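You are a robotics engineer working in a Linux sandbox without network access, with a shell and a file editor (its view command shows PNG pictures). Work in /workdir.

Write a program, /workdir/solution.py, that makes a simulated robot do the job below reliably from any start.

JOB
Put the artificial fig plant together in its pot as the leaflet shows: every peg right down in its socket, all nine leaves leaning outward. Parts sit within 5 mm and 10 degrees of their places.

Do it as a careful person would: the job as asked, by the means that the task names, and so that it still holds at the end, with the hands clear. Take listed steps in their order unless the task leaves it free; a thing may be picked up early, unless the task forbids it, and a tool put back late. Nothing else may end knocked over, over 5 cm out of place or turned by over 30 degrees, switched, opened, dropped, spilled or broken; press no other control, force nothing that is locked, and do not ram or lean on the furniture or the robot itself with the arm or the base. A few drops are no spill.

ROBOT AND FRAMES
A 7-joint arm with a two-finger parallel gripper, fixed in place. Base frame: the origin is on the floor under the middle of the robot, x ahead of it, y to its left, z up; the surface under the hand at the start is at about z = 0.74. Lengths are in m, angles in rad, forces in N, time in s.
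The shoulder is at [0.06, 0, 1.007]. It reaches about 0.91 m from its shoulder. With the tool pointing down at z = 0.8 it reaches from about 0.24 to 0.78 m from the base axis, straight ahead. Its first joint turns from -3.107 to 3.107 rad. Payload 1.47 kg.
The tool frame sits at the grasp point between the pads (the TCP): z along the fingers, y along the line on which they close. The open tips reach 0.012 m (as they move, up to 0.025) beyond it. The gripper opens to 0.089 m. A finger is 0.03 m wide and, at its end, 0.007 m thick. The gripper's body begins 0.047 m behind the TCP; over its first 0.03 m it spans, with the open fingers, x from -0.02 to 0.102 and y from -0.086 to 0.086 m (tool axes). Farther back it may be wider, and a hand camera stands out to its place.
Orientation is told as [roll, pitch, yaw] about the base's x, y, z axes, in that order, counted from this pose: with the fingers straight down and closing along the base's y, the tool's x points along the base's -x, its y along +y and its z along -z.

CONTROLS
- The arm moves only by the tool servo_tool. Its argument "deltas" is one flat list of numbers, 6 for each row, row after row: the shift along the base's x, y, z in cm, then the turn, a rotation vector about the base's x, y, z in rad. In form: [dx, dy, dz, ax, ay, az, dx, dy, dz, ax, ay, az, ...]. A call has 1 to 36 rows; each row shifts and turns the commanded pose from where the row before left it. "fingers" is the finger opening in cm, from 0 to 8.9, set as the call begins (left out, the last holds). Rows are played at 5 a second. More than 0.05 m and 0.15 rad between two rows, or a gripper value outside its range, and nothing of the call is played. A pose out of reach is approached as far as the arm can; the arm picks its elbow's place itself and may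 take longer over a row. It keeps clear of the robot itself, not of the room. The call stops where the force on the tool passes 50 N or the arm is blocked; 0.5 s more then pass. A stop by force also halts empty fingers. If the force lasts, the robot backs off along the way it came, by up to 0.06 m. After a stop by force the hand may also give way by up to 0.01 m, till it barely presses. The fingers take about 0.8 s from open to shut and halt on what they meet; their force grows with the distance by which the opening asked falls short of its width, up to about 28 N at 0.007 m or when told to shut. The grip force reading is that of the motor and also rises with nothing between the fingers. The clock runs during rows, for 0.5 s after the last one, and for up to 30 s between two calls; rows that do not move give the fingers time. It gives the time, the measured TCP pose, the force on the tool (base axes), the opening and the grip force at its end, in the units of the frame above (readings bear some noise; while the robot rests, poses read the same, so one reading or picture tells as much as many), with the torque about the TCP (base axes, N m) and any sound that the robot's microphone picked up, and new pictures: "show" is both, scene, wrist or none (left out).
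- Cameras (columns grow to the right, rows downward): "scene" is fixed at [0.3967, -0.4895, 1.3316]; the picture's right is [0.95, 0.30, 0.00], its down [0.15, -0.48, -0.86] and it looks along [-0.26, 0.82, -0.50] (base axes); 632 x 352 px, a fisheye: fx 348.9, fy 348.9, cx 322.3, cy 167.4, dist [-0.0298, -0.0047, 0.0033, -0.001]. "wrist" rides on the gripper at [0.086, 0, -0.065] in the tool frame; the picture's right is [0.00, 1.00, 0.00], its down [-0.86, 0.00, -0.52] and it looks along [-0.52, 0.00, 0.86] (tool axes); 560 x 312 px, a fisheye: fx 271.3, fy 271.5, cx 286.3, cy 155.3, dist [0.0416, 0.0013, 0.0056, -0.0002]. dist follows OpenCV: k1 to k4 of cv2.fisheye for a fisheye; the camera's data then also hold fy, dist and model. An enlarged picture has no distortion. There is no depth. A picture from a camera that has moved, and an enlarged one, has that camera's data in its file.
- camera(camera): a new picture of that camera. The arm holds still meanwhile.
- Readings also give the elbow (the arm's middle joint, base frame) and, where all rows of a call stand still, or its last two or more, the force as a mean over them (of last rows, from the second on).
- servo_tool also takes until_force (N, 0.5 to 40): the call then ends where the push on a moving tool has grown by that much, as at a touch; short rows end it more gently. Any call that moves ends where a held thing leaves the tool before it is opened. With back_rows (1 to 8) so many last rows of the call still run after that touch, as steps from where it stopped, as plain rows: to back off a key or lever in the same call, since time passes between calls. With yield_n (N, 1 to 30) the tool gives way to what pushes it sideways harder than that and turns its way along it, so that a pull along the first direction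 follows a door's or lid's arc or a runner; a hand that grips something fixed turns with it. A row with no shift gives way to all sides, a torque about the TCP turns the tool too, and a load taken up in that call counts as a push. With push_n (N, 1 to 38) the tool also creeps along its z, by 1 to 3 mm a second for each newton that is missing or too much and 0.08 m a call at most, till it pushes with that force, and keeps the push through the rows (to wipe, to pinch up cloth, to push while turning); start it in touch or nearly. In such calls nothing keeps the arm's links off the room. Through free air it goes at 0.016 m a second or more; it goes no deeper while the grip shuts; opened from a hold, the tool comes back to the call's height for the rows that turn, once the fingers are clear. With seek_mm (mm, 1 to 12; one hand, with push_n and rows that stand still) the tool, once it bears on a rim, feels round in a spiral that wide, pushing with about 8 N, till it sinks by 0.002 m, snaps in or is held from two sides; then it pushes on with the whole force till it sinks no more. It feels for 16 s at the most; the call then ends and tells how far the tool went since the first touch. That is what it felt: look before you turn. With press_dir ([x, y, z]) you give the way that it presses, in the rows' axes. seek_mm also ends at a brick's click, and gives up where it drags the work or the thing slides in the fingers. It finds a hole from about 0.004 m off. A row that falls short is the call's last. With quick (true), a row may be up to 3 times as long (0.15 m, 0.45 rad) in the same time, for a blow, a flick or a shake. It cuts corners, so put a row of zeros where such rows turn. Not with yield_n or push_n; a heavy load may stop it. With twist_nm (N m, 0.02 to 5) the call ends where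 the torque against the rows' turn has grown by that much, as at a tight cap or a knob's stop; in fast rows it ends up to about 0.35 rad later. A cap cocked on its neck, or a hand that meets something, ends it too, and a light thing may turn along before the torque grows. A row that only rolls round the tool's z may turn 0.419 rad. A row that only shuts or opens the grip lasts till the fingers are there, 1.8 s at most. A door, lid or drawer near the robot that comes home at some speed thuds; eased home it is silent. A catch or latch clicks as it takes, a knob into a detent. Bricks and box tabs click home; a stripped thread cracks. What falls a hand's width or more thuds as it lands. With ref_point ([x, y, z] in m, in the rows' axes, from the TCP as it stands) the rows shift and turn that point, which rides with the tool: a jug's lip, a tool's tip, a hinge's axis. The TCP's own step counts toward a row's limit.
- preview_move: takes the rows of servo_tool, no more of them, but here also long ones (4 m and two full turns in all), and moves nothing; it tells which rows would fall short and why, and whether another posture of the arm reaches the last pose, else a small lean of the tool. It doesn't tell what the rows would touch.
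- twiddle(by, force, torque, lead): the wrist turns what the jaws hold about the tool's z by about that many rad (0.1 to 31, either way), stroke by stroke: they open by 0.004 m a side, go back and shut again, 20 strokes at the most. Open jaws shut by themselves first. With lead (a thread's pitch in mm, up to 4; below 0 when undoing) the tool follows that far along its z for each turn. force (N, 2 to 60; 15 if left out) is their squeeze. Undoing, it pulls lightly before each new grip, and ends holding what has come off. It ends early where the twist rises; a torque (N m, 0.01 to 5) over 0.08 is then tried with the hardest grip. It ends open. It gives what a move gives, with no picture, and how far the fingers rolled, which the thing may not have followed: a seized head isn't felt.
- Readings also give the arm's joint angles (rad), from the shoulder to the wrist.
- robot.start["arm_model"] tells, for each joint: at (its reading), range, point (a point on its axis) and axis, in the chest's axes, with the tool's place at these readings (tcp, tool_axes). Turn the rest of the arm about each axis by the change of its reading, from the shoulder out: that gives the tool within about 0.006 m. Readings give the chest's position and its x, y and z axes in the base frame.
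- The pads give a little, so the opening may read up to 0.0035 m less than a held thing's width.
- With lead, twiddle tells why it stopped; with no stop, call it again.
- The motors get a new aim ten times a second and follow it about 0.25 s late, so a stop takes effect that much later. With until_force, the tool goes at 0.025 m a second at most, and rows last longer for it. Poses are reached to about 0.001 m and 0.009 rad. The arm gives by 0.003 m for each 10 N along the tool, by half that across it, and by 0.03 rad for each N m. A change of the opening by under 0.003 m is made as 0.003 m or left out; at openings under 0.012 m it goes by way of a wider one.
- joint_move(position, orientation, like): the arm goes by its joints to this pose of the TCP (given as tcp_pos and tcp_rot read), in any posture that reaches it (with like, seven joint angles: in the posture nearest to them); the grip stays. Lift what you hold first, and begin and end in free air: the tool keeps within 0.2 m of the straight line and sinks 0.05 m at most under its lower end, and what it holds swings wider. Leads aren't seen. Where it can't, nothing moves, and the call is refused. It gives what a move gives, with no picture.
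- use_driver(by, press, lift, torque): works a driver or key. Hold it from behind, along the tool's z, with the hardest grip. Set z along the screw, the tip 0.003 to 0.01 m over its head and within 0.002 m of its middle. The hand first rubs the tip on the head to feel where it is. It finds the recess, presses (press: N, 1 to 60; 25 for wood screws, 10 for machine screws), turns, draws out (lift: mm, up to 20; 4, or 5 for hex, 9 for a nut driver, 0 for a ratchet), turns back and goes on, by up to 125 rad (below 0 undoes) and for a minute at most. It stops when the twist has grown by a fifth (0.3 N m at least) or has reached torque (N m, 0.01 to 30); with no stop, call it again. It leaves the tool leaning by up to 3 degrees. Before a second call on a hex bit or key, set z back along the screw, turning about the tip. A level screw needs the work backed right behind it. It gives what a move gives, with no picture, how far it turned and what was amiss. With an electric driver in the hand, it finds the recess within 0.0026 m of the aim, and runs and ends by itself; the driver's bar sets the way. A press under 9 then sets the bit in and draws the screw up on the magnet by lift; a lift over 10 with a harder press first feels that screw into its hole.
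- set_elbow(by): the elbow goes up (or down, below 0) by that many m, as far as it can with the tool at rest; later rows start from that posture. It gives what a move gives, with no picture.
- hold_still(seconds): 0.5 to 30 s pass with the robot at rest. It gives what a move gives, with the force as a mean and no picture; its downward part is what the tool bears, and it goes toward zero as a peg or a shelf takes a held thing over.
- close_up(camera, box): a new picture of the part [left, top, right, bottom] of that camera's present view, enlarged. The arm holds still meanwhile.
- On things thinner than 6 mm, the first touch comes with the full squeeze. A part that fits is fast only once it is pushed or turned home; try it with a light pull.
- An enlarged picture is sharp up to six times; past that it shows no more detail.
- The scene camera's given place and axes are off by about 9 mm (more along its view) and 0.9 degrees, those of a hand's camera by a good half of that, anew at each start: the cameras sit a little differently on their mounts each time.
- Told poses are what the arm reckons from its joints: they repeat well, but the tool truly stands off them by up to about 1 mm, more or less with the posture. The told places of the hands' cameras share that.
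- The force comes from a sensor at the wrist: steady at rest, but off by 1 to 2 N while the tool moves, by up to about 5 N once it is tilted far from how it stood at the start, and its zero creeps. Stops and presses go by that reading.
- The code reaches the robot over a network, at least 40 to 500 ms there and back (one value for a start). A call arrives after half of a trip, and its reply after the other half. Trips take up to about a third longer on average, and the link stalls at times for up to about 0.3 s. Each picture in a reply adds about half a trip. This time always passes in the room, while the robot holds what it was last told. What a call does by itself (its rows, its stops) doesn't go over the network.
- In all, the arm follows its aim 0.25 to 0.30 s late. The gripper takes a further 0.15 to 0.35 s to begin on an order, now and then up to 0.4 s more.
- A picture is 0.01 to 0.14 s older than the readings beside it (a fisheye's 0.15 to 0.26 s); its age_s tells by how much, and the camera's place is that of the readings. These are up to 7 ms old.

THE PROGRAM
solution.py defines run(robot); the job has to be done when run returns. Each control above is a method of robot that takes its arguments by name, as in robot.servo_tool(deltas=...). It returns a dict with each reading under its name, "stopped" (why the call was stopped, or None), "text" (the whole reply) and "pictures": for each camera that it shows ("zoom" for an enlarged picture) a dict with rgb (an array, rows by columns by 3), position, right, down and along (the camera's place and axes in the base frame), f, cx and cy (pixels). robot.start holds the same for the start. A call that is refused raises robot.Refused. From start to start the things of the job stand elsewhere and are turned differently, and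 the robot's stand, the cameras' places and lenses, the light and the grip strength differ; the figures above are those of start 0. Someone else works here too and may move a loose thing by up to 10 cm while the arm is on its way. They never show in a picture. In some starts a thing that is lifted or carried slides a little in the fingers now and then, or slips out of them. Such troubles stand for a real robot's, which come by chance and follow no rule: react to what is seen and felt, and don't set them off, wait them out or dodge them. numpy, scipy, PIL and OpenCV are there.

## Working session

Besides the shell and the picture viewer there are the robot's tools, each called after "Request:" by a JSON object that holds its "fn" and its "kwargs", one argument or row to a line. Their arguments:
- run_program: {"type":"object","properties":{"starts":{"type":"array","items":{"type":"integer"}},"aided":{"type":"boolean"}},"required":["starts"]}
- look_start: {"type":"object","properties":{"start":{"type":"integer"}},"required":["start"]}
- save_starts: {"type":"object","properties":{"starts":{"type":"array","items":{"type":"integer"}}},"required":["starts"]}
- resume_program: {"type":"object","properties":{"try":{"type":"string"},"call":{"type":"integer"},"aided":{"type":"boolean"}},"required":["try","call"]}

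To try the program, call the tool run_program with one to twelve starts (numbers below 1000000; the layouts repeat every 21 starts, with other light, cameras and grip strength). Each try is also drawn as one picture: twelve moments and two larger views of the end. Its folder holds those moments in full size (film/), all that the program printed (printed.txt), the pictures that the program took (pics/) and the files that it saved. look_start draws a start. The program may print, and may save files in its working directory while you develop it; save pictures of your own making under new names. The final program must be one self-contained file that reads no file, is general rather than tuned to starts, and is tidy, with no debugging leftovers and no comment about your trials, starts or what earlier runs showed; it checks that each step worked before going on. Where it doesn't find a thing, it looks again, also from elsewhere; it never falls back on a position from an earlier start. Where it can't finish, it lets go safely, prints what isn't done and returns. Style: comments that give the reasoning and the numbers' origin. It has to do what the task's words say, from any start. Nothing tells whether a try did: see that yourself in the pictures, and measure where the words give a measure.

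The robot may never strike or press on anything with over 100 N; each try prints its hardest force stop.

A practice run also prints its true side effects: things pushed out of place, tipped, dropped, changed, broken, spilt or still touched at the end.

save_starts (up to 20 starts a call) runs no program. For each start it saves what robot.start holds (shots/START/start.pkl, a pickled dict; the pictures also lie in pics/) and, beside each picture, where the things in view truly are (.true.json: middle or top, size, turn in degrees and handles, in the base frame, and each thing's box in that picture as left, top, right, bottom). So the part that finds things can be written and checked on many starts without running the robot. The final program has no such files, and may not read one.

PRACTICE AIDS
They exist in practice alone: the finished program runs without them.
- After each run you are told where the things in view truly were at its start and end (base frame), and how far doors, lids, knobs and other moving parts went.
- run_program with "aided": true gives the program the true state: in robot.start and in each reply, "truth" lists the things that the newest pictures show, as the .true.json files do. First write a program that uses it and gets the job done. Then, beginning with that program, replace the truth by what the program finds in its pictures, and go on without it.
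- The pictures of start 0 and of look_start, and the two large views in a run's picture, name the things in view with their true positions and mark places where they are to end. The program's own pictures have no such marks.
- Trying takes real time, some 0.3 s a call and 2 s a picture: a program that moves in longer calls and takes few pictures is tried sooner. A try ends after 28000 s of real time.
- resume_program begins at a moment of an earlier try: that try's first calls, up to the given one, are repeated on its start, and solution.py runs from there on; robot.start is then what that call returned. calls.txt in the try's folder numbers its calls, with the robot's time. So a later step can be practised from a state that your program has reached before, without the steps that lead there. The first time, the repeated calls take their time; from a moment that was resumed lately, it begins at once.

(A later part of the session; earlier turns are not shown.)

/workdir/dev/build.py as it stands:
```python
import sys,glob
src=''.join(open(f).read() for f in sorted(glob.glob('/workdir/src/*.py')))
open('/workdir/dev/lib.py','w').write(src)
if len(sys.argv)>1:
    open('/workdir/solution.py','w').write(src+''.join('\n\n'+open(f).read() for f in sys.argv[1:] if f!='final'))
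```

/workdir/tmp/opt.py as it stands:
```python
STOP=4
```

```bash
cd /workdir && echo "STOP=99" > tmp/opt.py && python dev/build.py dev/aid.py dev/trace.py tmp/opt.py && cat src/a_geom.py
```

```text
import collections
import contextlib
import functools
import itertools

import cv2
import numpy as np
from scipy import ndimage
from scipy.spatial import cKDTree
from scipy.spatial.transform import Rotation

MM = 1e-3
DEG = np.pi / 180
UP = np.array([0.0, 0.0, 1.0])
DOWN = np.diag([-1.0, 1.0, -1.0])  # the tool's axes at roll = pitch = yaw = 0


# ---------------------------------------------------------------- rigid motions (4 x 4 matrices, metres)

def pose(R=np.eye(3), p=(0, 0, 0)):
    T = np.eye(4)
    T[:3, :3], T[:3, 3] = R, p
    return T


def rot(vector):
    return cv2.Rodrigues(np.asarray(vector, float))[0]


def rotvec(R):
    return Rotation.from_matrix(R).as_rotvec()


def shift(x=0.0, y=0.0, z=0.0):
    return pose(p=(x, y, z))


def turn(x=0.0, y=0.0, z=0.0):
    return pose(rot((x, y, z)))


def twist(six):
    return pose(rot(six[3:]), six[:3])


def inv(T):
    return pose(T[:3, :3].T, -T[:3, :3].T @ T[:3, 3])


def apply(T, X):
    return X @ T[:3, :3].T + T[:3, 3]


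def norm(v):
    return np.linalg.norm(v, axis=-1)


def unit(v):
    return v / (norm(v)[..., None] + 1e-18)


def wrap(angle):
    return (angle + np.pi) % (2 * np.pi) - np.pi


def bearing(v):
    return np.arctan2(v[1], v[0])


def apart(A, B):
    """Distance and angle between two poses."""
    return norm(A[:3, 3] - B[:3, 3]), norm(rotvec(A[:3, :3] @ B[:3, :3].T))


def lean(T):
    """Angle between a pose's z and the vertical."""
    return np.arccos(np.clip(T[2, 2], -1, 1))


# ---------------------------------------------------------------- meshes (built in millimetres)
# A piece is a grid of points: rings one after another (closed), or an open sheet.

def circle(r, n=24):
    a = np.arange(n) * 2 * np.pi / n
    return r * np.c_[np.cos(a), np.sin(a)]


def polygon(corners, n=24):
    c = np.array(corners, float)
    f = np.arange(n // len(c))[:, None] / (n // len(c))
    return np.concatenate([a + (b - a) * f for a, b in zip(c, np.roll(c, -1, 0))])


def oblong(a, b, n=24):
    return np.roll(polygon([(a / 2, b / 2), (-a / 2, b / 2), (-a / 2, -b / 2), (a / 2, -b / 2)], n), n // 8, 0)


def loft(rings, T=np.eye(4)):
    return apply(T, np.array([np.c_[xy, np.full(len(xy), z)] for xy, z in rings])), True


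def lathe(profile, n=24):
    return loft([(circle(max(r, 0.01), n), z) for r, z in profile])


def prism(xy, z0, z1, T=np.eye(4)):
    middle = xy.mean(0) + (xy - xy.mean(0)) * 0.001
    return loft([(middle, z0), (xy, z0), (xy, z1), (middle, z1)], T)


def block(x0, x1, y0, y1, z0, z1):
    return prism(np.array([(x0, y0), (x1, y0), (x1, y1), (x0, y1)], float), z0, z1)


def tube(path, n=12):
    """A round bar along points (x, z, radius) of the xz plane."""
    path = np.array(path, float)
    c = circle(1, n)
    rings = [np.c_[x + r * c[:, 0] * tz, r * c[:, 1], z - r * c[:, 0] * tx]
             for (x, z, r), (tx, tz) in zip(path, unit(np.gradient(path[:, :2], axis=0)))]
    ends = [g.mean(0) + (g - g.mean(0)) * 0.01 for g in (rings[0], rings[-1])]
    return np.array(ends[:1] + rings + ends[1:]), True


class Shape:
    """A mesh that can tell its outline as seen from any point, and give points spread over its surface."""

    def __init__(self, pieces):
        tris, edges, normals, tri_piece, edge_piece = [], [], [], [], []
        for k, (G, closed) in enumerate(pieces):
            G = (np.concatenate([G, G[:, :1]], 1) if closed else G) * MM
            a, b, c, d = G[:-1, :-1], G[:-1, 1:], G[1:, 1:], G[1:, :-1]
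            tris += [np.stack([a, b, c], 2).reshape(-1, 3, 3), np.stack([a, c, d], 2).reshape(-1, 3, 3)]
            tri_piece += [k] * (2 * len(tris[-1]))
            n = unit(np.cross(c - a, d - b))
            rows = np.concatenate([n[:1] * 0, n, n[:1] * 0])
            cols = np.concatenate([n[:, -1:], n] if closed else [n[:, :1] * 0, n, n[:, :1] * 0], 1)
            m = cols.shape[1] - 1
            for A, B, n1, n2 in ((G[:, :-1], G[:, 1:], rows[:-1], rows[1:]),
                                 (G[:-1, :m], G[1:, :m], cols[:, :-1], cols[:, 1:])):
                edges.append(np.stack([A, B], 2).reshape(-1, 2, 3))
                normals.append(np.stack([n1, n2], 2).reshape(-1, 2, 3))
                edge_piece += [k] * len(edges[-1])
        self.tris, self.edges, self.normals = map(np.concatenate, (tris, edges, normals))
        self.tri_piece, self.edge_piece = np.array(tri_piece), np.array(edge_piece)
        sheet = np.array([not closed for _, closed in pieces])
        self.two_sided = sheet[self.tri_piece]
        self.tri_normal = np.cross(self.tris[:, 1] - self.tris[:, 0], self.tris[:, 2] - self.tris[:, 0])
        border = (norm(self.normals) == 0).any(1)
        self.rim = border & sheet[self.edge_piece]
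        self.crease = ((self.normals[:, 0] * self.normals[:, 1]).sum(1) < 0.6) & ~border & ~sheet[self.edge_piece]
        self.usable = np.ones(len(self.edges), bool)
        self.corners = np.unique(self.tris.reshape(-1, 3).round(5), axis=0)
        self.middle = (self.corners.min(0) + self.corners.max(0)) / 2
        self.radius = norm(self.corners - self.middle).max()
        self.clouds = {}

    def facing(self, eye):
        return self.tris[(((eye - self.tris[:, 0]) * self.tri_normal).sum(1) > 1e-10) | self.two_sided]

    def outline(self, eye, count):
        """Evenly spaced points on silhouettes and creases: places, directions, silhouette or not, piece."""
        side = np.einsum('ijk,ik->ij', self.normals, eye - self.edges.mean(1))
        silhouette = (side[:, 0] * side[:, 1] < 0) | self.rim
        i = np.flatnonzero((silhouette | self.crease & (side > 0).any(1)) & self.usable)
        step = self.edges[i, 1] - self.edges[i, 0]
        ends = np.cumsum(norm(step))
        t = (np.arange(count) + 0.5) * ends[-1] / count
        j = np.searchsorted(ends, t)
        along = unit(step[j])
        return self.edges[i[j], 1] - along * (ends[j] - t)[:, None], along, silhouette[i[j]], self.edge_piece[i[j]]

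    def cloud(self, gap, without=()):
        """Surface points about `gap` apart, leaving out the pieces named."""
        if (gap, without) not in self.clouds:
            tris = self.tris[~np.isin(self.tri_piece, without)]
            cuts = np.ceil(norm(tris - np.roll(tris, 1, 1)).max(1) / gap).astype(int) + 1
            points = []
            for n in np.unique(cuts):
                share = np.array([(i, j, n - i - j) for i in range(n + 1) for j in range(n + 1 - i)]) / n
                points.append((share @ tris[cuts == n]).reshape(-1, 3))
            self.clouds[gap, without] = thinned(np.concatenate(points), gap)
        return self.clouds[gap, without]


def thinned(X, gap):
    cell = np.round(X / gap).astype(np.int64)
    return X[np.unique((cell[:, 0] * 8192 + cell[:, 1]) * 8192 + cell[:, 2], return_index=True)[1]]


# ---------------------------------------------------------------- the kit
# Sizes in mm, measured by fitting these meshes to enlarged pictures from several sides. A part's origin is the
# shoulder over its peg and z is the peg's axis; x points to a corner of a three-sided key, or to a leaf's blade.

SIZES = ('large', 'medium', 'small')
LENGTHS = ('long', 'medium', 'short')
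POT_RIM, POT_FLOOR, POT_BOSS = 87.5, 71.4, 88.5
TRUNK_HEIGHT = (64.5, 56.0, 47.45)
TRUNK_RADIUS = (10.38, 9.65, 8.94)
CUP_RADIUS = (35.0, 30.0, 25.0)  # how far the three leaf cups stand from the trunk's axis
CUP_BEARING = (60, 0, 60)        # the keys make the tiers alternate
CUP_BELOW_TOP = 16.0
TRUNK_PEG, LEAF_PEG, BUD_PEG = 19.4, 14.9, 17.0
COLLAR_RADIUS, COLLAR_HEIGHT = 6.15, 13.95
DROOP = 4 * DEG                  # a leaf's weight tips it by this much in its socket
PLATE, RAIL = 5.0, 26.0          # heights of a stem holder's floor and of its two rails


def cups(k):
    """Where the three leaves sit on trunk k, in its axes (metres)."""
    return [turn(z=(CUP_BEARING[k] + 120 * j) * DEG) @ shift(CUP_RADIUS[k] * MM, 0, (TRUNK_HEIGHT[k] - CUP_BELOW_TOP) * MM)
            for j in range(3)]


def top(k):
    """The three ways in which the next piece sits on trunk k, or on the pot's boss for k = -1."""
    return [turn(z=120 * j * DEG) @ shift(z=(TRUNK_HEIGHT[k] if k >= 0 else POT_BOSS) * MM) for j in range(3)]


def trunk_shape(k):
    """Pieces: body, peg, then cup and branch three times."""
    H, r = TRUNK_HEIGHT[k], TRUNK_RADIUS[k]
    hole = (polygon(circle(8.68, 3)), polygon(circle(7.38, 3)), circle(4.1))[k]
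    flat, corner = ((4.76, 7.04), (4.18, 6.13), (3.56, 5.25))[k]
    half = (2 * flat - corner) / np.sqrt(3)
    key = np.concatenate([np.array([[corner, -half], [corner, half]]) @ rot(UP * 120 * j * DEG)[:2, :2].T
                          for j in range(3)])
    pieces = [loft([(circle(0.01), 0), (circle(r - 0.9), 0), (circle(r - 0.3), 0.6), (circle(r), H - 0.6),
                    (circle(r - 0.6), H), (hole, H), (hole, H - 20), (hole * 0.001, H - 20)]),
              loft([(key * 0.001, -TRUNK_PEG), (key * 0.84, -TRUNK_PEG), (key, 1.2 - TRUNK_PEG), (key, 0)])]
    z, slot = H - CUP_BELOW_TOP, oblong(8.2, 5.2)
    cup = loft([(circle(0.01), z - 21.1), (circle(6.2), z - 21.1), (circle(7.42), z - 15.6), (circle(7.42), z - 0.6),
                (circle(6.82), z), (slot, z), (slot, z - 15), (slot * 0.001, z - 15)], shift(CUP_RADIUS[k]))
    branch = tube([(6, (12.3, 5.4, 5.2)[k], 3.77), (CUP_RADIUS[k] - 2, (28, 19.5, 10.9)[k], 3.77)])
    for j in range(3):
        T = turn(z=(CUP_BEARING[k] + 120 * j) * DEG)
        pieces += [(apply(T, cup[0]), True), (apply(T, branch[0]), True)]
    return Shape(pieces)


def blade_grid(k):
    """Right edge, midrib and left edge of a blade at 17 stations. The midrib's slope falls evenly along it."""
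    first, last, length, width = ((43.3, 12.9, 118, 76.3), (55.2, 25.1, 93.9, 60.8), (65.3, 35.45, 69.9, 45.3))[k]
    s = np.array([0, 3, 8, 14, 21, 28, 35, 43, 51, 59, 67, 75, 82, 89, 94, 98, 100]) / 100
    half = np.array([41, 287, 492, 581, 649, 640, 636, 722, 838, 924, 981, 979, 882, 755, 536, 310, 57]) * width / 2000
    curl = np.array([3, 61, 122, 129, 104, 98, 132, 175, 153, 132, 191, 236, 177, 106, 78, 49, 10]) * width / 2000
    slope = (first + (last - first) * s) * DEG
    t = np.c_[np.cos(slope), np.sin(slope)]
    rib = (9.78, 25.88) + np.r_[[[0, 0]], np.cumsum((t[1:] + t[:-1]) / 2 * np.diff(s)[:, None], 0)] * length
    edge = rib + np.c_[-t[:, 1], t[:, 0]] * curl[:, None]
    return np.stack([np.c_[xz[:, 0], side * half, xz[:, 1]] for side, xz in ((-1, edge), (0, rib), (1, edge))], 1)


def leaf_shape(k):
    """Pieces: collar, peg, stalk, blade."""
    blade, peg = blade_grid(k), oblong(8, 5, 8)
    end = blade[2, 1]
    return Shape([lathe([(0, 0), (COLLAR_RADIUS, 0), (COLLAR_RADIUS, COLLAR_HEIGHT), (2.92, 18.06), (0, 18.06)]),
                  loft([(peg * 0.001, -LEAF_PEG), (oblong(6, 3.76, 8), -LEAF_PEG), (peg, 1.32 - LEAF_PEG), (peg, 0)]),
                  tube([(0.26, 17.6, 2.54), (1.09, 20.63, 2.45), (3.05, 22.2, 2.35), (9.81, 25.91, 1.91),
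                        (end[0] + 0.5, end[2] - 1.3, 1.45)]),
                  (blade, False)])


def bud_shape():
    """Pieces: collar with bud, peg."""
    return Shape([lathe([(0, 0), (6.5, 0), (6.5, 12.4), (5, 15.4), (5.63, 18), (6.96, 22), (7.35, 26), (7.11, 31),
                         (5.93, 37), (4.05, 44), (1.98, 50), (0.3, 54.6)]),
                  lathe([(0, -BUD_PEG), (3.2, -BUD_PEG), (3.9, 1 - BUD_PEG), (3.9, 0)])])


def pot_shape():
    """Pieces: pot, boss. The origin is on the table."""
    hole = polygon(circle(9.79, 3))
    return Shape([lathe([(0, 0), (42.7, 0), (52.07, POT_RIM - 1), (51.07, POT_RIM), (48.46, POT_RIM),
                         (48, POT_RIM - 1), (47, POT_FLOOR), (1, POT_FLOOR)], 48),
                  loft([(circle(11.93), POT_FLOOR), (circle(11.93), POT_BOSS - 1.1), (circle(10.83), POT_BOSS),
                        (hole, POT_BOSS), (hole, POT_BOSS - 17), (hole * 0.001, POT_BOSS - 17)])])


def gravel_shape():
    """Pieces: collar, disc. The origin is on its underside."""
    return Shape([lathe([(17.05, 6), (17.05, 15.64), (12.67, 15.64), (12.67, 0)], 32),
                  lathe([(12.67, 0), (45.3, 0), (45.3, 6), (17.05, 6)], 48)])


def holder_shape():
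    """x points from the near rail to the far one."""
    return Shape([block(-90, 90, -120, 120, 0, PLATE), block(-90, -56, -120, 120, PLATE, RAIL),
                  block(33, 67, -120, 120, PLATE, RAIL)])


def leaflet_shape():
    """Pieces: a sheet that faces -x and leans back by 30 degrees, and the room taken by its prop."""
    shape = Shape([(np.array([[(x, -210, 2), (x, 210, 2)], [(57, -210, 265), (57, 210, 265)]], float), False)
                   for x in (-95, 96)])
    shape.usable = shape.edge_piece == 0
    return shape


# ---------------------------------------------------------------- the hand (mm, tool axes; measured in the same way)

def finger_shape():
    """Pad, plate and rib of the finger on the +y side; the origin is the middle of its tip's inner edge."""
    def slab(half, z0, z1, r, y0, y1):
        arc = circle(r, 12)[:4]
        side = np.r_[arc[::-1] * (1, -1) + (half - r, z0 + r), arc + (half - r, z1 - r)]
        return prism(np.r_[side, side[::-1] * (-1, 1)], -y1, -y0, turn(x=np.pi / 2))

    shape = Shape([slab(14.7, -38.7, -1.35, 2.8, 0, 2.05), slab(15.95, -40, 0, 3.95, 2.05, 7),
                   block(-7.9, 7.9, 7, 13, -40, -10.3)])
    shape.usable = (shape.edge_piece == 0) | (shape.edges[:, :, 2].max(1) > -30 * MM)  # the rest runs into the links
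    return shape


def tip_reach(opening):
    """How far the tips stand beyond the TCP: the fingers swing on links 55 mm long."""
    return (np.sqrt(55 ** 2 - (opening / 2 / MM - 8.94) ** 2) - 29.67) * MM


@functools.lru_cache(maxsize=64)
def hand_boxes(opening):
    """The hand's +y half as boxes: middles, half sizes, the rounding of the edges along y, and a margin."""
    h, t = opening / 2 / MM, tip_reach(opening) / MM
    boxes = np.array([(-14.7, 14.7, h, h + 4, t - 39, t - 1.3, 2.8, 0),                              # pad
                      (-16, 16, h + 2, h + 7, t - 45, t, 4, 0), (-8, 8, h + 7, h + 13, t - 45, t - 10, 0, 0),
                      (-15, 15, h + 2, h + 17, -70, t - 39, 0, 3), (-9, 9, h, h + 33, -80, t - 50, 0, 3),  # links
                      (-7, 7, h, min(h + 53, 87), -85, t - 58, 0, 3),
                      (-20, 25, -51, 51, -80, -46, 0, 5), (-30, 33, -51, 51, -120, -80, 0, 6),       # body
                      (-45, 45, -53, 53, -260, -120, 0, 8), (-58, 0, -18, 18, -117, -79, 0, 6),
                      (74, 110, -13, 13, -97, -61, 12, 6),                                           # camera
                      (30, 65, -6, 6, -130, -96, 0, 6), (60, 95, -6, 6, -112, -78, 0, 6)]) * MM
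    low, high = boxes[:, 0:6:2], boxes[:, 1:6:2]
    return (low + high) / 2, (high - low) / 2 - boxes[:, 6:7] * (1, 0, 1), boxes[:, 6], boxes[:, 7]


def hand_gap(X, opening, most):
    """How far the nearest of some points (tool axes) is from the hand and its margins, up to `most`."""
    x, y, z = X.T
    keep = (z < 0.026 + most) & (np.abs(y) < 0.095 + most) & (np.abs(x - 0.026) < 0.09 + most)
    middle, half, rounding, margin = hand_boxes(opening)
    x, y, z = (np.abs(np.float32(v) - np.float32(middle[:, k, None])) - np.float32(half[:, k, None])
               for k, v in enumerate((x[keep], np.abs(y[keep]), z[keep])))
    near = np.nonzero(np.maximum(np.maximum(x, y), z) < np.float32(most + rounding + margin)[:, None])
    x, y, z = x[near], y[near], z[near]
    d = np.hypot(np.maximum(x, 0), np.maximum(z, 0)) + np.minimum(np.maximum(x, z), 0) - rounding[near[0]]
    d = np.hypot(np.maximum(d, 0), np.maximum(y, 0)) + np.minimum(np.maximum(d, y), 0)
    return np.min(d - margin[near[0]], initial=most)


def hand_bottom(T, opening):
    """The height of the lowest point of the hand and its margins, for one pose of the tool or many."""
    middle, half, rounding, margin = hand_boxes(opening)
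    x, y, z = (T[..., 2, k, None] for k in range(3))
    low = middle[:, 0] * x + middle[:, 2] * z - half[:, 0] * abs(x) - half[:, 2] * abs(z) \
        - (middle[:, 1] + half[:, 1]) * abs(y) - rounding * np.hypot(x, z) - margin
    return T[..., 2, 3] + low.min(-1)


FINGER = finger_shape()


class Thing:
    """Something in the room: its kind, its size (0 to 2, where there are three), its mesh and its pose."""
    BUILD = dict(pot=pot_shape, gravel=gravel_shape, trunk=trunk_shape, leaf=leaf_shape, bud=bud_shape,
                 holder=holder_shape, leaflet=leaflet_shape)
    shapes = {}

    def __init__(self, kind, size=None, T=None):
        if (kind, size) not in self.shapes:
            self.shapes[kind, size] = self.BUILD[kind](*(() if size is None else (size,)))
        self.kind, self.size, self.T = kind, size, T
        self.parked = 0  # how often it has been set aside

    @property
    def shape(self):
        return self.shapes[self.kind, self.size]

    @property
    def name(self):
        if self.size is None:
            return 'gravel bed' if self.kind == 'gravel' else self.kind
        return '%s %s' % ((SIZES if self.kind == 'leaf' else LENGTHS)[self.size], self.kind)

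    @property
    def middle(self):
        return apply(self.T, self.shape.middle)

    def at(self, T):
        return Thing(self.kind, self.size, T)

    def cloud(self, gap, without=()):
        return apply(self.T, self.shape.cloud(gap, without))
```

```bash
cd /workdir && cat src/b_sight.py src/c_arm.py src/d_room.py
```

```text
# ---------------------------------------------------------------- pictures and outline fitting

# Where the wrist camera is said to sit on the tool. It is truly some millimetres off; see Hand.calibrate.
MOUNT = pose(rot((0, -31.13 * DEG, 0)) @ rot((0, 0, np.pi / 2)), (0.086, 0, -0.065))


def sample(image, u):
    return cv2.remap(image, u[..., 0].astype(np.float32), u[..., 1].astype(np.float32), cv2.INTER_LINEAR,
                     borderMode=cv2.BORDER_REPLICATE)


class View:
    """A wrist picture with its lens, the camera's pose and the opening of the fingers that show in it."""

    def __init__(self, picture, opening, error):
        u, _, v = np.linalg.svd(np.array([picture['right'], picture['down'], picture['along']]).T)
        self.told = pose(u @ v, picture['position'])
        self.tool = self.told @ inv(MOUNT)
        self.T = self.told @ error
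        self.opening, self.cover = opening, None
        self.f = np.array([picture['f'], picture.get('fy', picture['f'])])
        self.centre = np.array([picture['cx'], picture['cy']])
        self.dist = picture.get('dist')
        self.rgb = np.asarray(picture['rgb'])[..., :3]
        self.size = np.array(self.rgb.shape[1::-1])
        # The square root gives edges in the shade about as much weight as those in the light.
        self.soft = cv2.GaussianBlur(np.sqrt(self.rgb.astype(np.float32) / 255), (0, 0), 0.8)

    def pixels(self, X):
        """Camera axes to pixels."""
        if self.dist is None:
            return X[..., :2] / np.maximum(X[..., 2:], 1e-4) * self.f + self.centre
        r = np.hypot(X[..., 0], X[..., 1]) + 1e-12
        t = np.arctan2(r, X[..., 2])
        k, t2 = self.dist, t * t
        bent = t * (1 + t2 * (k[0] + t2 * (k[1] + t2 * (k[2] + t2 * k[3]))))
        return X[..., :2] * (bent / r)[..., None] * self.f + self.centre

    def project(self, X):
        return self.pixels(apply(inv(self.T), X))

    def shows(self, u, margin=3):
        return ((u > margin) & (u < self.size - 1 - margin)).all(-1)

    def fingers(self):
        """The poses of the two fingers in the tool's axes."""
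        return [turn(z=a) @ shift(0, self.opening / 2, tip_reach(self.opening)) for a in (0, np.pi)]

    def handed(self):
        """Which pixels the fingers and their links may cover."""
        if self.cover is None:
            self.cover = np.zeros(self.rgb.shape[:2], np.uint8)
            signs = np.array([(x, y, z) for x in (-1, 1) for y in (-1, 1) for z in (-1, 1)])
            for middle, half, rounding, _ in list(zip(*hand_boxes(self.opening)))[:7]:
                for side in (-1, 1):
                    corners = (middle + signs * (half + rounding * np.array([1, 0, 1]) + 1.5 * MM)) * (1, side, 1)
                    cv2.fillConvexPoly(self.cover, cv2.convexHull(self.project(apply(self.tool, corners)).astype(np.int32)), 1)
        return self.cover > 0

    def covered(self, things):
        """Which pixels of a fisheye picture these things take up."""
        mask = np.zeros(self.rgb.shape[:2], np.uint8)
        for thing in things:
            u = self.project(thing.cloud(2.5 * MM))
            u = u[self.shows(u, 0)].round().astype(int)
            mask[u[:, 1], u[:, 0]] = 1
        return cv2.dilate(mask, np.ones((5, 5))) > 0

    def screen(self, things):
        """Triangles (camera axes) of the fingers and of these things: what may stand in front of an edge."""
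        placed = [(FINGER, self.tool @ F) for F in self.fingers()] + [(t.shape, t.T) for t in things]
        return np.concatenate([apply(inv(self.T) @ T, shape.facing(apply(inv(T), self.T[:3, 3])))
                               for shape, T in placed])


def hidden(X, tris):
    """Which points lie behind a triangle (all in camera axes)."""
    tris = tris[(tris[:, :, 2] > 0.003).all(1)]
    flat, spots = tris[..., :2] / tris[..., 2:], X[:, :2] / np.maximum(X[:, 2:], 1e-4)
    tris = tris[((flat.max(1) >= spots.min(0)) & (flat.min(1) <= spots.max(0))).all(1)]
    a, b, c = tris[:, 0], tris[:, 1], tris[:, 2]
    normal = np.cross(b - a, c - a)
    depth = (normal * a).sum(1)
    rays = X.astype(np.float32)

    def along(v):
        return rays @ (v * np.sign(depth)[:, None]).astype(np.float32).T

    within = (along(np.cross(a, b)) > 0) & (along(np.cross(b, c)) > 0) & (along(np.cross(c, a)) > 0)
    nearly = (1 - 0.3 * MM / norm(X))[:, None].astype(np.float32)  # an edge does not hide itself
    return (within & (along(normal) * nearly > np.abs(depth).astype(np.float32))).any(1)


class Trace:
    """A mesh's visible outline in one view, with the picture's edges that lie across it within `reach`."""
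    PEAKS = 5

    def __init__(self, view, shape, C, screen, reach, count):
        eye = inv(C)[:3, 3]
        points, along, silhouette, piece = shape.outline(eye, count)
        X = apply(C, points)
        keep = view.shows(view.pixels(X)) & (X[:, 2] > 0.01)
        if keep.any():
            keep[keep] = ~hidden(X[keep], np.concatenate([apply(C, shape.facing(eye)), screen]))
        self.view, self.points, self.silhouette, self.piece = view, points[keep], silhouette[keep], piece[keep]
        if not keep.any():
            return
        X = X[keep]
        self.u = view.pixels(X)
        tangent = unit(view.pixels(X + along[keep] @ C[:3, :3].T * 1e-4) - self.u)
        self.normal = np.c_[-tangent[:, 1], tangent[:, 0]]
        self.pixel = norm(X) / view.f[0]  # metres per pixel
        span = int(np.clip(reach / np.median(self.pixel), 3, 90)) + 2
        s = np.arange(-span, span + 1.0)
        line = self.u[:, None] + self.normal[:, None] * s[:, None]
        profile = sum(sample(view.soft, line + tangent[:, None] * aside) for aside in (-1.5, 0, 1.5)) / 3
        slope = norm(profile[:, 2:] - profile[:, :-2])
        peak = np.where((slope[:, 1:-1] >= slope[:, :-2]) & (slope[:, 1:-1] > slope[:, 2:]), slope[:, 1:-1], 0)
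        j = np.argsort(-peak, axis=1)[:, :self.PEAKS]
        a, b, c = (np.take_along_axis(slope, j + k, 1) for k in range(3))
        between = np.clip(0.5 * (a - c) / np.minimum(a - 2 * b + c, -1e-9), -1, 1)
        self.offset = (s[j + 2] + between) * self.pixel[:, None]
        # Grain gives slopes of about 0.01; a clear edge 0.04 and more.
        height = np.take_along_axis(peak, j, 1)
        self.weight = np.clip((height - 0.012) / 0.03, 0, 1) * (0.6 + 0.4 * np.minimum(height / 0.15, 1))

    def hits(self):
        """For each point, whether an edge lies on it (to a pixel and the mesh's own 0.15 mm)."""
        return ((np.abs(self.offset) < self.pixel[:, None] + 0.15 * MM) & (self.weight > 0.1)).any(1)


def align(links, sigma, reach, starts=60, count=700):
    """Finds the parameters that lay meshes on the edges in pictures.

    links: (view, shape, place, screen), where place(x) gives the mesh's pose in the camera's axes.
    sigma: how far each parameter may be from zero. reach: how far an outline may be from its edge at first.
    Each round shares every outline point out among the edges near it and solves for x, with a narrowing
    sense of "near". The first round sets out from many guesses, as wood grain and veins make false edges.
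    Returns x and the traces at x.
    """
    random = np.random.default_rng(0)
    sigma = np.asarray(sigma, float)
    x = np.zeros(len(sigma))
    reaches = [reach] + [r for r in (reach / 2, 2.5 * MM, 1 * MM) if r < 0.7 * reach and r <= max(reach / 2, MM)]
    for reach in reaches + [0]:
        traces = [(Trace(view, shape, place(x), screen, reach, count), place) for view, shape, place, screen in links]
        traces = [(t, place) for t, place in traces if len(t.points)]
        if not traces or not reach:
            break
        J = np.concatenate([np.stack([
            ((t.view.pixels(apply(place(x + step), t.points)) - t.u) * t.normal).sum(1) * t.pixel * 1e3
            for step in np.diag(sigma) * 1e-3], 1) for t, place in traces])
        offset, weight, pixel = (np.concatenate([getattr(t, name) for t, _ in traces])
                                 for name in ('offset', 'weight', 'pixel'))
        floor = 0.5 * pixel + 0.05 * MM
        z = random.normal(size=(starts, len(x)))
        z *= np.minimum(1, 0.6 * reach / (np.sqrt(((z @ J.T) ** 2).mean(1)) + 1e-9))[:, None]
        z[0] = 0
        pairs = (J[:, :, None] * J[:, None]).reshape(len(J), -1)
        for near in np.geomspace(reach / (4 if starts > 1 else 2.5), reach / 12, 7):
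            spread = np.maximum(near, floor)
            miss = (offset - (z @ J.T)[..., None]) / spread[:, None]
            share = weight * np.exp(-0.5 * np.minimum(miss * miss, 60))
            # Neighbouring points err together, so about one in ten counts as a measurement.
            trust = 0.1 / (share.sum(2) + 0.2) / (0.5 * spread + 0.5 * floor) ** 2
            A = ((trust * share.sum(2)) @ pairs).reshape(len(z), len(x), len(x)) + np.eye(len(x))
            z = np.linalg.solve(A, ((trust * (share * offset).sum(2)) @ J - x / sigma)[..., None])[..., 0]
        score = share.max(2).sum(1) - 0.003 * len(J) * ((z + x / sigma) ** 2).sum(1)
        x = x + z[score.argmax()] * sigma
        starts = max(1, starts // 8)
    return x, [t for t, _ in traces]


def agreement(traces, pieces=None):
    """The share of the visible silhouette that lies on an edge; too little in sight counts as none."""
    hits = [t.hits()[t.silhouette & (True if pieces is None else np.isin(t.piece, pieces))] for t in traces]
    return sum(h.sum() for h in hits) / max(sum(map(len, hits)), 25)


def fit(thing, views, others, sigma, reach, pivot=None, **how):
    """Moves a thing's pose onto its outline in the views, and returns the agreement.

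    sigma: shifts (mm) and turns (degrees) that are likely, along and about the axes of `pivot` (a pose in
    the thing's axes; its middle if left out).
    """
    pivot = pose(p=thing.shape.middle) if pivot is None else pivot
    before, after = thing.T @ pivot, inv(pivot)
    others = [t for t in others if t is not thing and t.T is not None]
    links = [(view, thing.shape, lambda x, C=inv(view.T) @ before: C @ twist(x) @ after,
              view.screen([t for t in others if may_hide(t, thing, view)])) for view in views]
    x, thing.traces = align(links, np.multiply(sigma, [MM] * 3 + [DEG] * 3), reach, **how)
    thing.T = before @ twist(x) @ after
    return agreement(thing.traces)


def may_hide(front, back, view):
    a, b = front.middle - view.T[:3, 3], back.middle - view.T[:3, 3]
    nearest = b * np.clip(a @ b / (b @ b), 0, 1)
    return norm(a - nearest) < front.shape.radius + back.shape.radius


# ---------------------------------------------------------------- the arm

class Setback(Exception):
    """A step did not go as planned; the caller looks again and tries anew."""


class Joints:
    """The arm's kinematics, from robot.start['arm_model']."""
    SPARE = 0.08  # rad kept from each joint's end

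    def __init__(self, start):
        model = start['arm_model']
        chest = pose(np.array(start['chest axes']).T, start['chest position'])
        self.zero = np.array(model['at'])
        self.low, self.high = np.array(model['range']).T + [[self.SPARE], [-self.SPARE]]
        self.points = apply(chest, np.array(model['point']))
        self.axes = unit(np.array(model['axis']) @ chest[:3, :3].T)
        self.tool = pose(told_pose(start)[:3, :3], apply(chest, np.array(model['tcp'])))

    def forward(self, q):
        """The tool's pose, and a point on each joint's axis with its direction."""
        R, t, points, axes = np.eye(3), np.zeros(3), [], []
        for point, axis, angle in zip(self.points, self.axes, q - self.zero):
            points.append(R @ point + t)
            axes.append(R @ axis)
            R = R @ rot(axis * angle)
            t = points[-1] - R @ point
        return pose(R, t) @ self.tool, np.array(points), np.array(axes)

    def solve(self, T, q=None):
        """Joint angles for a tool pose, near q or else with the elbow up; None where there are none."""
        if norm(T[:3, 3] - 0.25 * T[:3, 2] - self.points[1]) > 0.74:  # the wrist is beyond the stretched arm
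            return None
        if q is None:
            q = np.array([bearing(T[:3, 3] - 0.25 * T[:3, 2] - self.points[1]), 0.2, 0, 1.7, 0, 1.3, 0])
            R = self.forward(q)[0][:3, :3]
            axis = np.cross(R[:, 2], T[:3, 2])
            R = rot(unit(axis) * np.arctan2(norm(axis), R[:, 2] @ T[:3, 2])) @ R
            q[6] = np.arctan2(T[:3, 0] @ R[:, 1], T[:3, 0] @ R[:, 0])
            found = self.solve(T, q)
            if found is None and abs(q[6]) > 2.4:  # near the last joint's end: try its other end
                found = self.solve(T, np.r_[q[:6], -q[6]])
            return found
        q = np.clip(q, self.low, self.high)
        for count in range(40):
            now, points, axes = self.forward(q)
            miss = np.r_[T[:3, 3] - now[:3, 3], 0.3 * cv2.Rodrigues(T[:3, :3] @ now[:3, :3].T)[0][:, 0]]
            if norm(miss) < 0.5 * MM and count > 5:
                return q
            J = np.r_[np.cross(axes, now[:3, 3] - points).T, 0.3 * axes.T]
            wish = np.array([0, 0, -0.4 * q[2] * (count < 5), 0, 0, 0, 0])
            for _ in range(2):  # a joint at its end is left out and the others make up for it
                step = wish + J.T @ np.linalg.solve(J @ J.T + 1e-4 * np.eye(6), miss - J @ wish)
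                stuck = (q >= self.high) & (step > 0) | (q <= self.low) & (step < 0)
                if not stuck.any():
                    break
                J[:, stuck] = 0
            q = np.clip(q + step * min(1, 0.5 / (np.abs(step).max() + 1e-9)), self.low, self.high)
        return None

    def links(self, q):
        """Centres of balls, 0.06 m in radius, that cover the arm from the elbow to the wrist."""
        tool, points, axes = self.forward(q)
        bend = points[4] - axes[4] * ((points[4] - points[3]) @ axes[4])
        chain = [points[3], bend, points[4], apply(tool, UP * -0.25)]
        return np.concatenate([np.linspace(a, b, n) for a, b, n in zip(chain, chain[1:], (2, 7, 3))])


def told_pose(reply):
    return pose(Rotation.from_euler('xyz', reply['tcp_rot']).as_matrix() @ DOWN, reply['tcp_pos'])


def between(A, B, f):
    return pose(rot(rotvec(B[:3, :3] @ A[:3, :3].T) * f) @ A[:3, :3], A[:3, 3] + (B[:3, 3] - A[:3, 3]) * f)


class Hand:
    """Moves the tool and takes pictures. T is the tool's pose: the joint readings are coarse (0.7 mm), so it
    comes from the camera's place in the last picture and the shifts commanded since."""

    def __init__(self, robot):
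        self.robot = robot
        self.joints = Joints(robot.start)
        self.error = np.eye(4)
        self.lens = View(robot.start['pictures']['wrist'], robot.start['width'], self.error)
        self.reply, self.T = robot.start, self.lens.tool

    @property
    def opening(self):
        return self.reply['width']

    @property
    def q(self):
        return np.array(self.reply['joint angles'])

    @property
    def force(self):
        return np.array(self.reply['wrist_force'])

    def note(self, reply, aim):
        """Takes in a reply, and tells whether the tool got to its aim."""
        self.reply = reply
        distance, angle = apart(told_pose(reply), aim)
        arrived = not reply['stopped'] and distance < 4 * MM and angle < 0.03
        self.T = aim if arrived else told_pose(reply)
        return arrived

    def follow(self, path, step=0.045, swing=0.14, rest=0, opening=None, **how):
        """Goes through the poses of a path in straight rows, then stands for `rest` rows."""
        poses = [self.T]
        for B in path:
            A = poses[-1]
            distance, angle = apart(A, B)
            n = int(np.ceil(max(distance / step, angle / swing, 1e-3)))
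            poses += [between(A, B, (k + 1) / n) for k in range(n)]
        poses += poses[-1:] * rest
        if opening is not None:
            how['fingers'] = float(opening * 100)
        for first in range(0, len(poses) - 1, 36):
            part = poses[first:first + 37]
            rows = [np.r_[(B[:3, 3] - A[:3, 3]) * 100, rotvec(B[:3, :3] @ A[:3, :3].T)] for A, B in zip(part, part[1:])]
            if not self.note(self.robot.servo_tool(deltas=np.ravel(rows).tolist(), **how), part[-1]):
                return False
        return True

    def grip(self, opening, rest=1):
        self.follow([], rest=rest, opening=opening)
        return self.opening

    def repose(self, T, q):
        """Goes to a pose by the joints, to get into the posture q."""
        angles = Rotation.from_matrix(T[:3, :3] @ DOWN).as_euler('xyz')
        try:
            return self.note(self.robot.joint_move(position=T[:3, 3].tolist(), orientation=angles.tolist(),
                                                   like=q.tolist()), T)
        except self.robot.Refused:
            return False

    def look(self, at=None, margin=0.0):
        """A wrist picture; enlarged round the points `at` (base frame) and `margin` metres more, if given."""
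        if at is None:
            reply = self.robot.camera(camera='wrist')
        else:
            X = apply(inv(self.T @ MOUNT @ self.error), np.atleast_2d(at))
            u = np.clip(self.lens.pixels(X), 0, self.lens.size)
            # Past six times (94 px of the fisheye picture) an enlargement shows no more detail.
            side = np.clip(np.ptp(u, axis=0).max() + 2 * margin / norm(X).min() * self.lens.f[0], 94, self.lens.size[1])
            corner = np.clip((u.min(0) + u.max(0) - side) / 2, 0, self.lens.size - side)
            reply = self.robot.close_up(camera='wrist', box=np.r_[corner, corner + side].astype(int).tolist())
        view = View(next(iter(reply['pictures'].values())), self.opening, self.error)
        self.T = view.tool
        return view

    def calibrate(self, views, sights=(), reach=14 * MM, renew=()):
        """Finds how the camera truly sits, from the fingers' outlines in the views and from upright things seen
        from several sides. sights: (thing, its views). The views in `renew` take on the result."""
        links = [(view, FINGER, lambda x, F=F: inv(MOUNT @ self.error @ twist(x[:6])) @ F, np.zeros((0, 3, 3)))
                 for view in views for F in view.fingers()]
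        for k, (thing, its_views) in enumerate(sights, 1):
            links += [(view, thing.shape, lambda x, told=view.told, T=thing.T, k=k:
                       inv(told @ self.error @ twist(x[:6])) @ T @ twist(x[6 * k:6 * k + 6]), view.screen([]))
                      for view in its_views]
        # The mount is off by about 6 mm and half a degree; the fingers alone leave 2 mm of that.
        sigma = [2 if sights else 6] * 3 + [0.5] * 3 + [3, 3, 3, 0.1, 0.1, 1] * len(sights)
        x, traces = align(links, np.multiply(sigma, ([MM] * 3 + [DEG] * 3) * (len(sights) + 1)), reach,
                          starts=16 if sights else 300, count=400)
        self.error = self.error @ twist(x[:6])
        for k, (thing, _) in enumerate(sights, 1):
            thing.T = thing.T @ twist(x[6 * k:6 * k + 6])
        for view in renew:
            view.T, view.cover = view.told @ self.error, None
        return agreement(traces)


def viewpoint(target, distance, heading, slant, above=0.0):
    """The tool's pose that puts the camera at a distance from a target, facing along `heading` and `slant` from
    straight down, with the target `above` rad from the picture's middle towards the fingers."""
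    R = (turn(z=heading) @ turn(y=above + 31.13 * DEG - slant))[:3, :3] @ DOWN
    ray = np.array([np.cos(heading) * np.sin(slant), np.sin(heading) * np.sin(slant), -np.cos(slant)])
    return pose(R, target - ray * distance - R @ MOUNT[:3, 3])


# ---------------------------------------------------------------- keeping clear

class Room:
    """Points on the things that the hand must keep off: 7 mm apart, and 1 mm apart close round `focus`."""

    def __init__(self, things, table, focus=None):
        self.table = table
        self.far = np.concatenate([t.cloud(7 * MM) for t in things] + [np.zeros((1, 3))])
        self.tree = cKDTree(self.far)
        self.near = self.far[:0]
        if focus is not None:
            close = [t.cloud(MM) for t in things if norm(t.cloud(7 * MM) - focus).min() < 0.04]
            self.near = np.concatenate([self.near] + [X[norm(X - focus) < 0.04] for X in close])
            distance = norm(self.far - focus)
            self.far = self.far[(distance > 0.038) & (distance < 0.45)]

    def gap(self, T, opening, most, floor=True):
        """The hand's clearance, up to `most`. Between the sparse points a corner may reach 3 mm deeper."""
        if floor:
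            most = min(most, hand_bottom(T, opening) - self.table)
        most = hand_gap(apply(inv(T), self.far), opening, most + 3 * MM) - 3 * MM
        return hand_gap(apply(inv(T), self.near), opening, most)

    def distance(self, X):
        """How far some points stay from the things, up to 0.1 m."""
        return min(self.tree.query(X, distance_upper_bound=0.1)[0].min(), 0.1)

    def admits(self, links):
        return self.distance(links) > 0.075 and links[:, 2].min() > self.table + 0.08


class Router:
    """Finds ways through free air for the hand, with its opening and its load (points in the tool's axes)."""

    def __init__(self, joints, room, opening, load=None):
        self.joints, self.room, self.opening, self.load = joints, room, opening, load

    def clear(self, T, q, margin):
        if self.load is not None:
            X = apply(T, self.load)
            if X[:, 2].min() < self.room.table + margin or self.room.distance(X) < margin + 4 * MM:
                return False
        return self.room.gap(T, self.opening, margin + MM) >= margin and self.room.admits(self.joints.links(q))

    def straight(self, A, q, B, margin):
        """The joint angles at the end of a straight move, or None if it is not free."""
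        if self.joints.solve(B, q) is None:
            return None
        distance, angle = apart(A, B)
        for f in np.linspace(0, 1, int(max(distance / 0.02, angle / 0.1)) + 2)[1:]:
            T = between(A, B, f)
            q = self.joints.solve(T, q)
            if q is None or not self.clear(T, q, margin):
                return None
        return q

    def rise(self, T, q, height):
        """A way up to a height: straight if possible, else slanting, at first towards the robot, as the arm
        reaches less far up there."""
        up = height - T[2, 3]
        if up <= 0:
            return T, q
        back = bearing(T[:3, 3]) + np.pi
        for aside, way in [(0, 0), (0.06, 0), (0.12, 0), (0.2, 0)] + [(0.12, a) for a in (1, -1, 2, -2, 3)]:
            B = shift(aside * np.cos(back + way), aside * np.sin(back + way), up) @ T
            end = self.straight(T, q, B, -MM)
            if end is not None:
                return B, end
        return None

    def across(self, qa, qb, margin):
        """Tool poses while the joints turn evenly, which keeps them all within their ranges."""
        steps = int(np.abs(qb - qa).max() / 0.04) + 2
        path = []
        for q in np.linspace(qa, qb, steps)[1:]:
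            path.append(self.joints.forward(q)[0])
            if not self.clear(path[-1], q, margin):
                return None
        return path

    def route(self, A, qa, B):
        """A path from A to B: straight if they are close, else up, across and down, as low as is safe."""
        qb = self.joints.solve(B)
        if qb is None:
            return None
        distance, angle = apart(A, B)
        if distance < 0.2 and np.abs(qb - qa)[6] < 1.2 and self.straight(A, qa, B, 8 * MM) is not None:
            return [B]
        for height in self.room.table + np.array([0, 0.15, 0.22, 0.29, 0.35, 0.41, 0.47]):
            up = self.rise(A, qa, height)
            down = up and self.rise(B, qb, height)
            path = down and self.across(up[1], down[1], 25 * MM)
            if path:
                return [up[0]] * 2 + pruned([up[0]] + path[:-1] + [down[0]]) + [down[0], B]  # it pauses at the corners
        return None


def pruned(path):
    """As few of a dense path's poses as leave each step within one row of the servo; the first is left out."""
    kept = [path[0]]
    for T, following in zip(path[1:], path[2:]):
        distance, angle = apart(kept[-1], following)
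        if distance > 0.045 or angle > 0.14:
            kept.append(T)
    return kept[1:] + [path[-1]]
```

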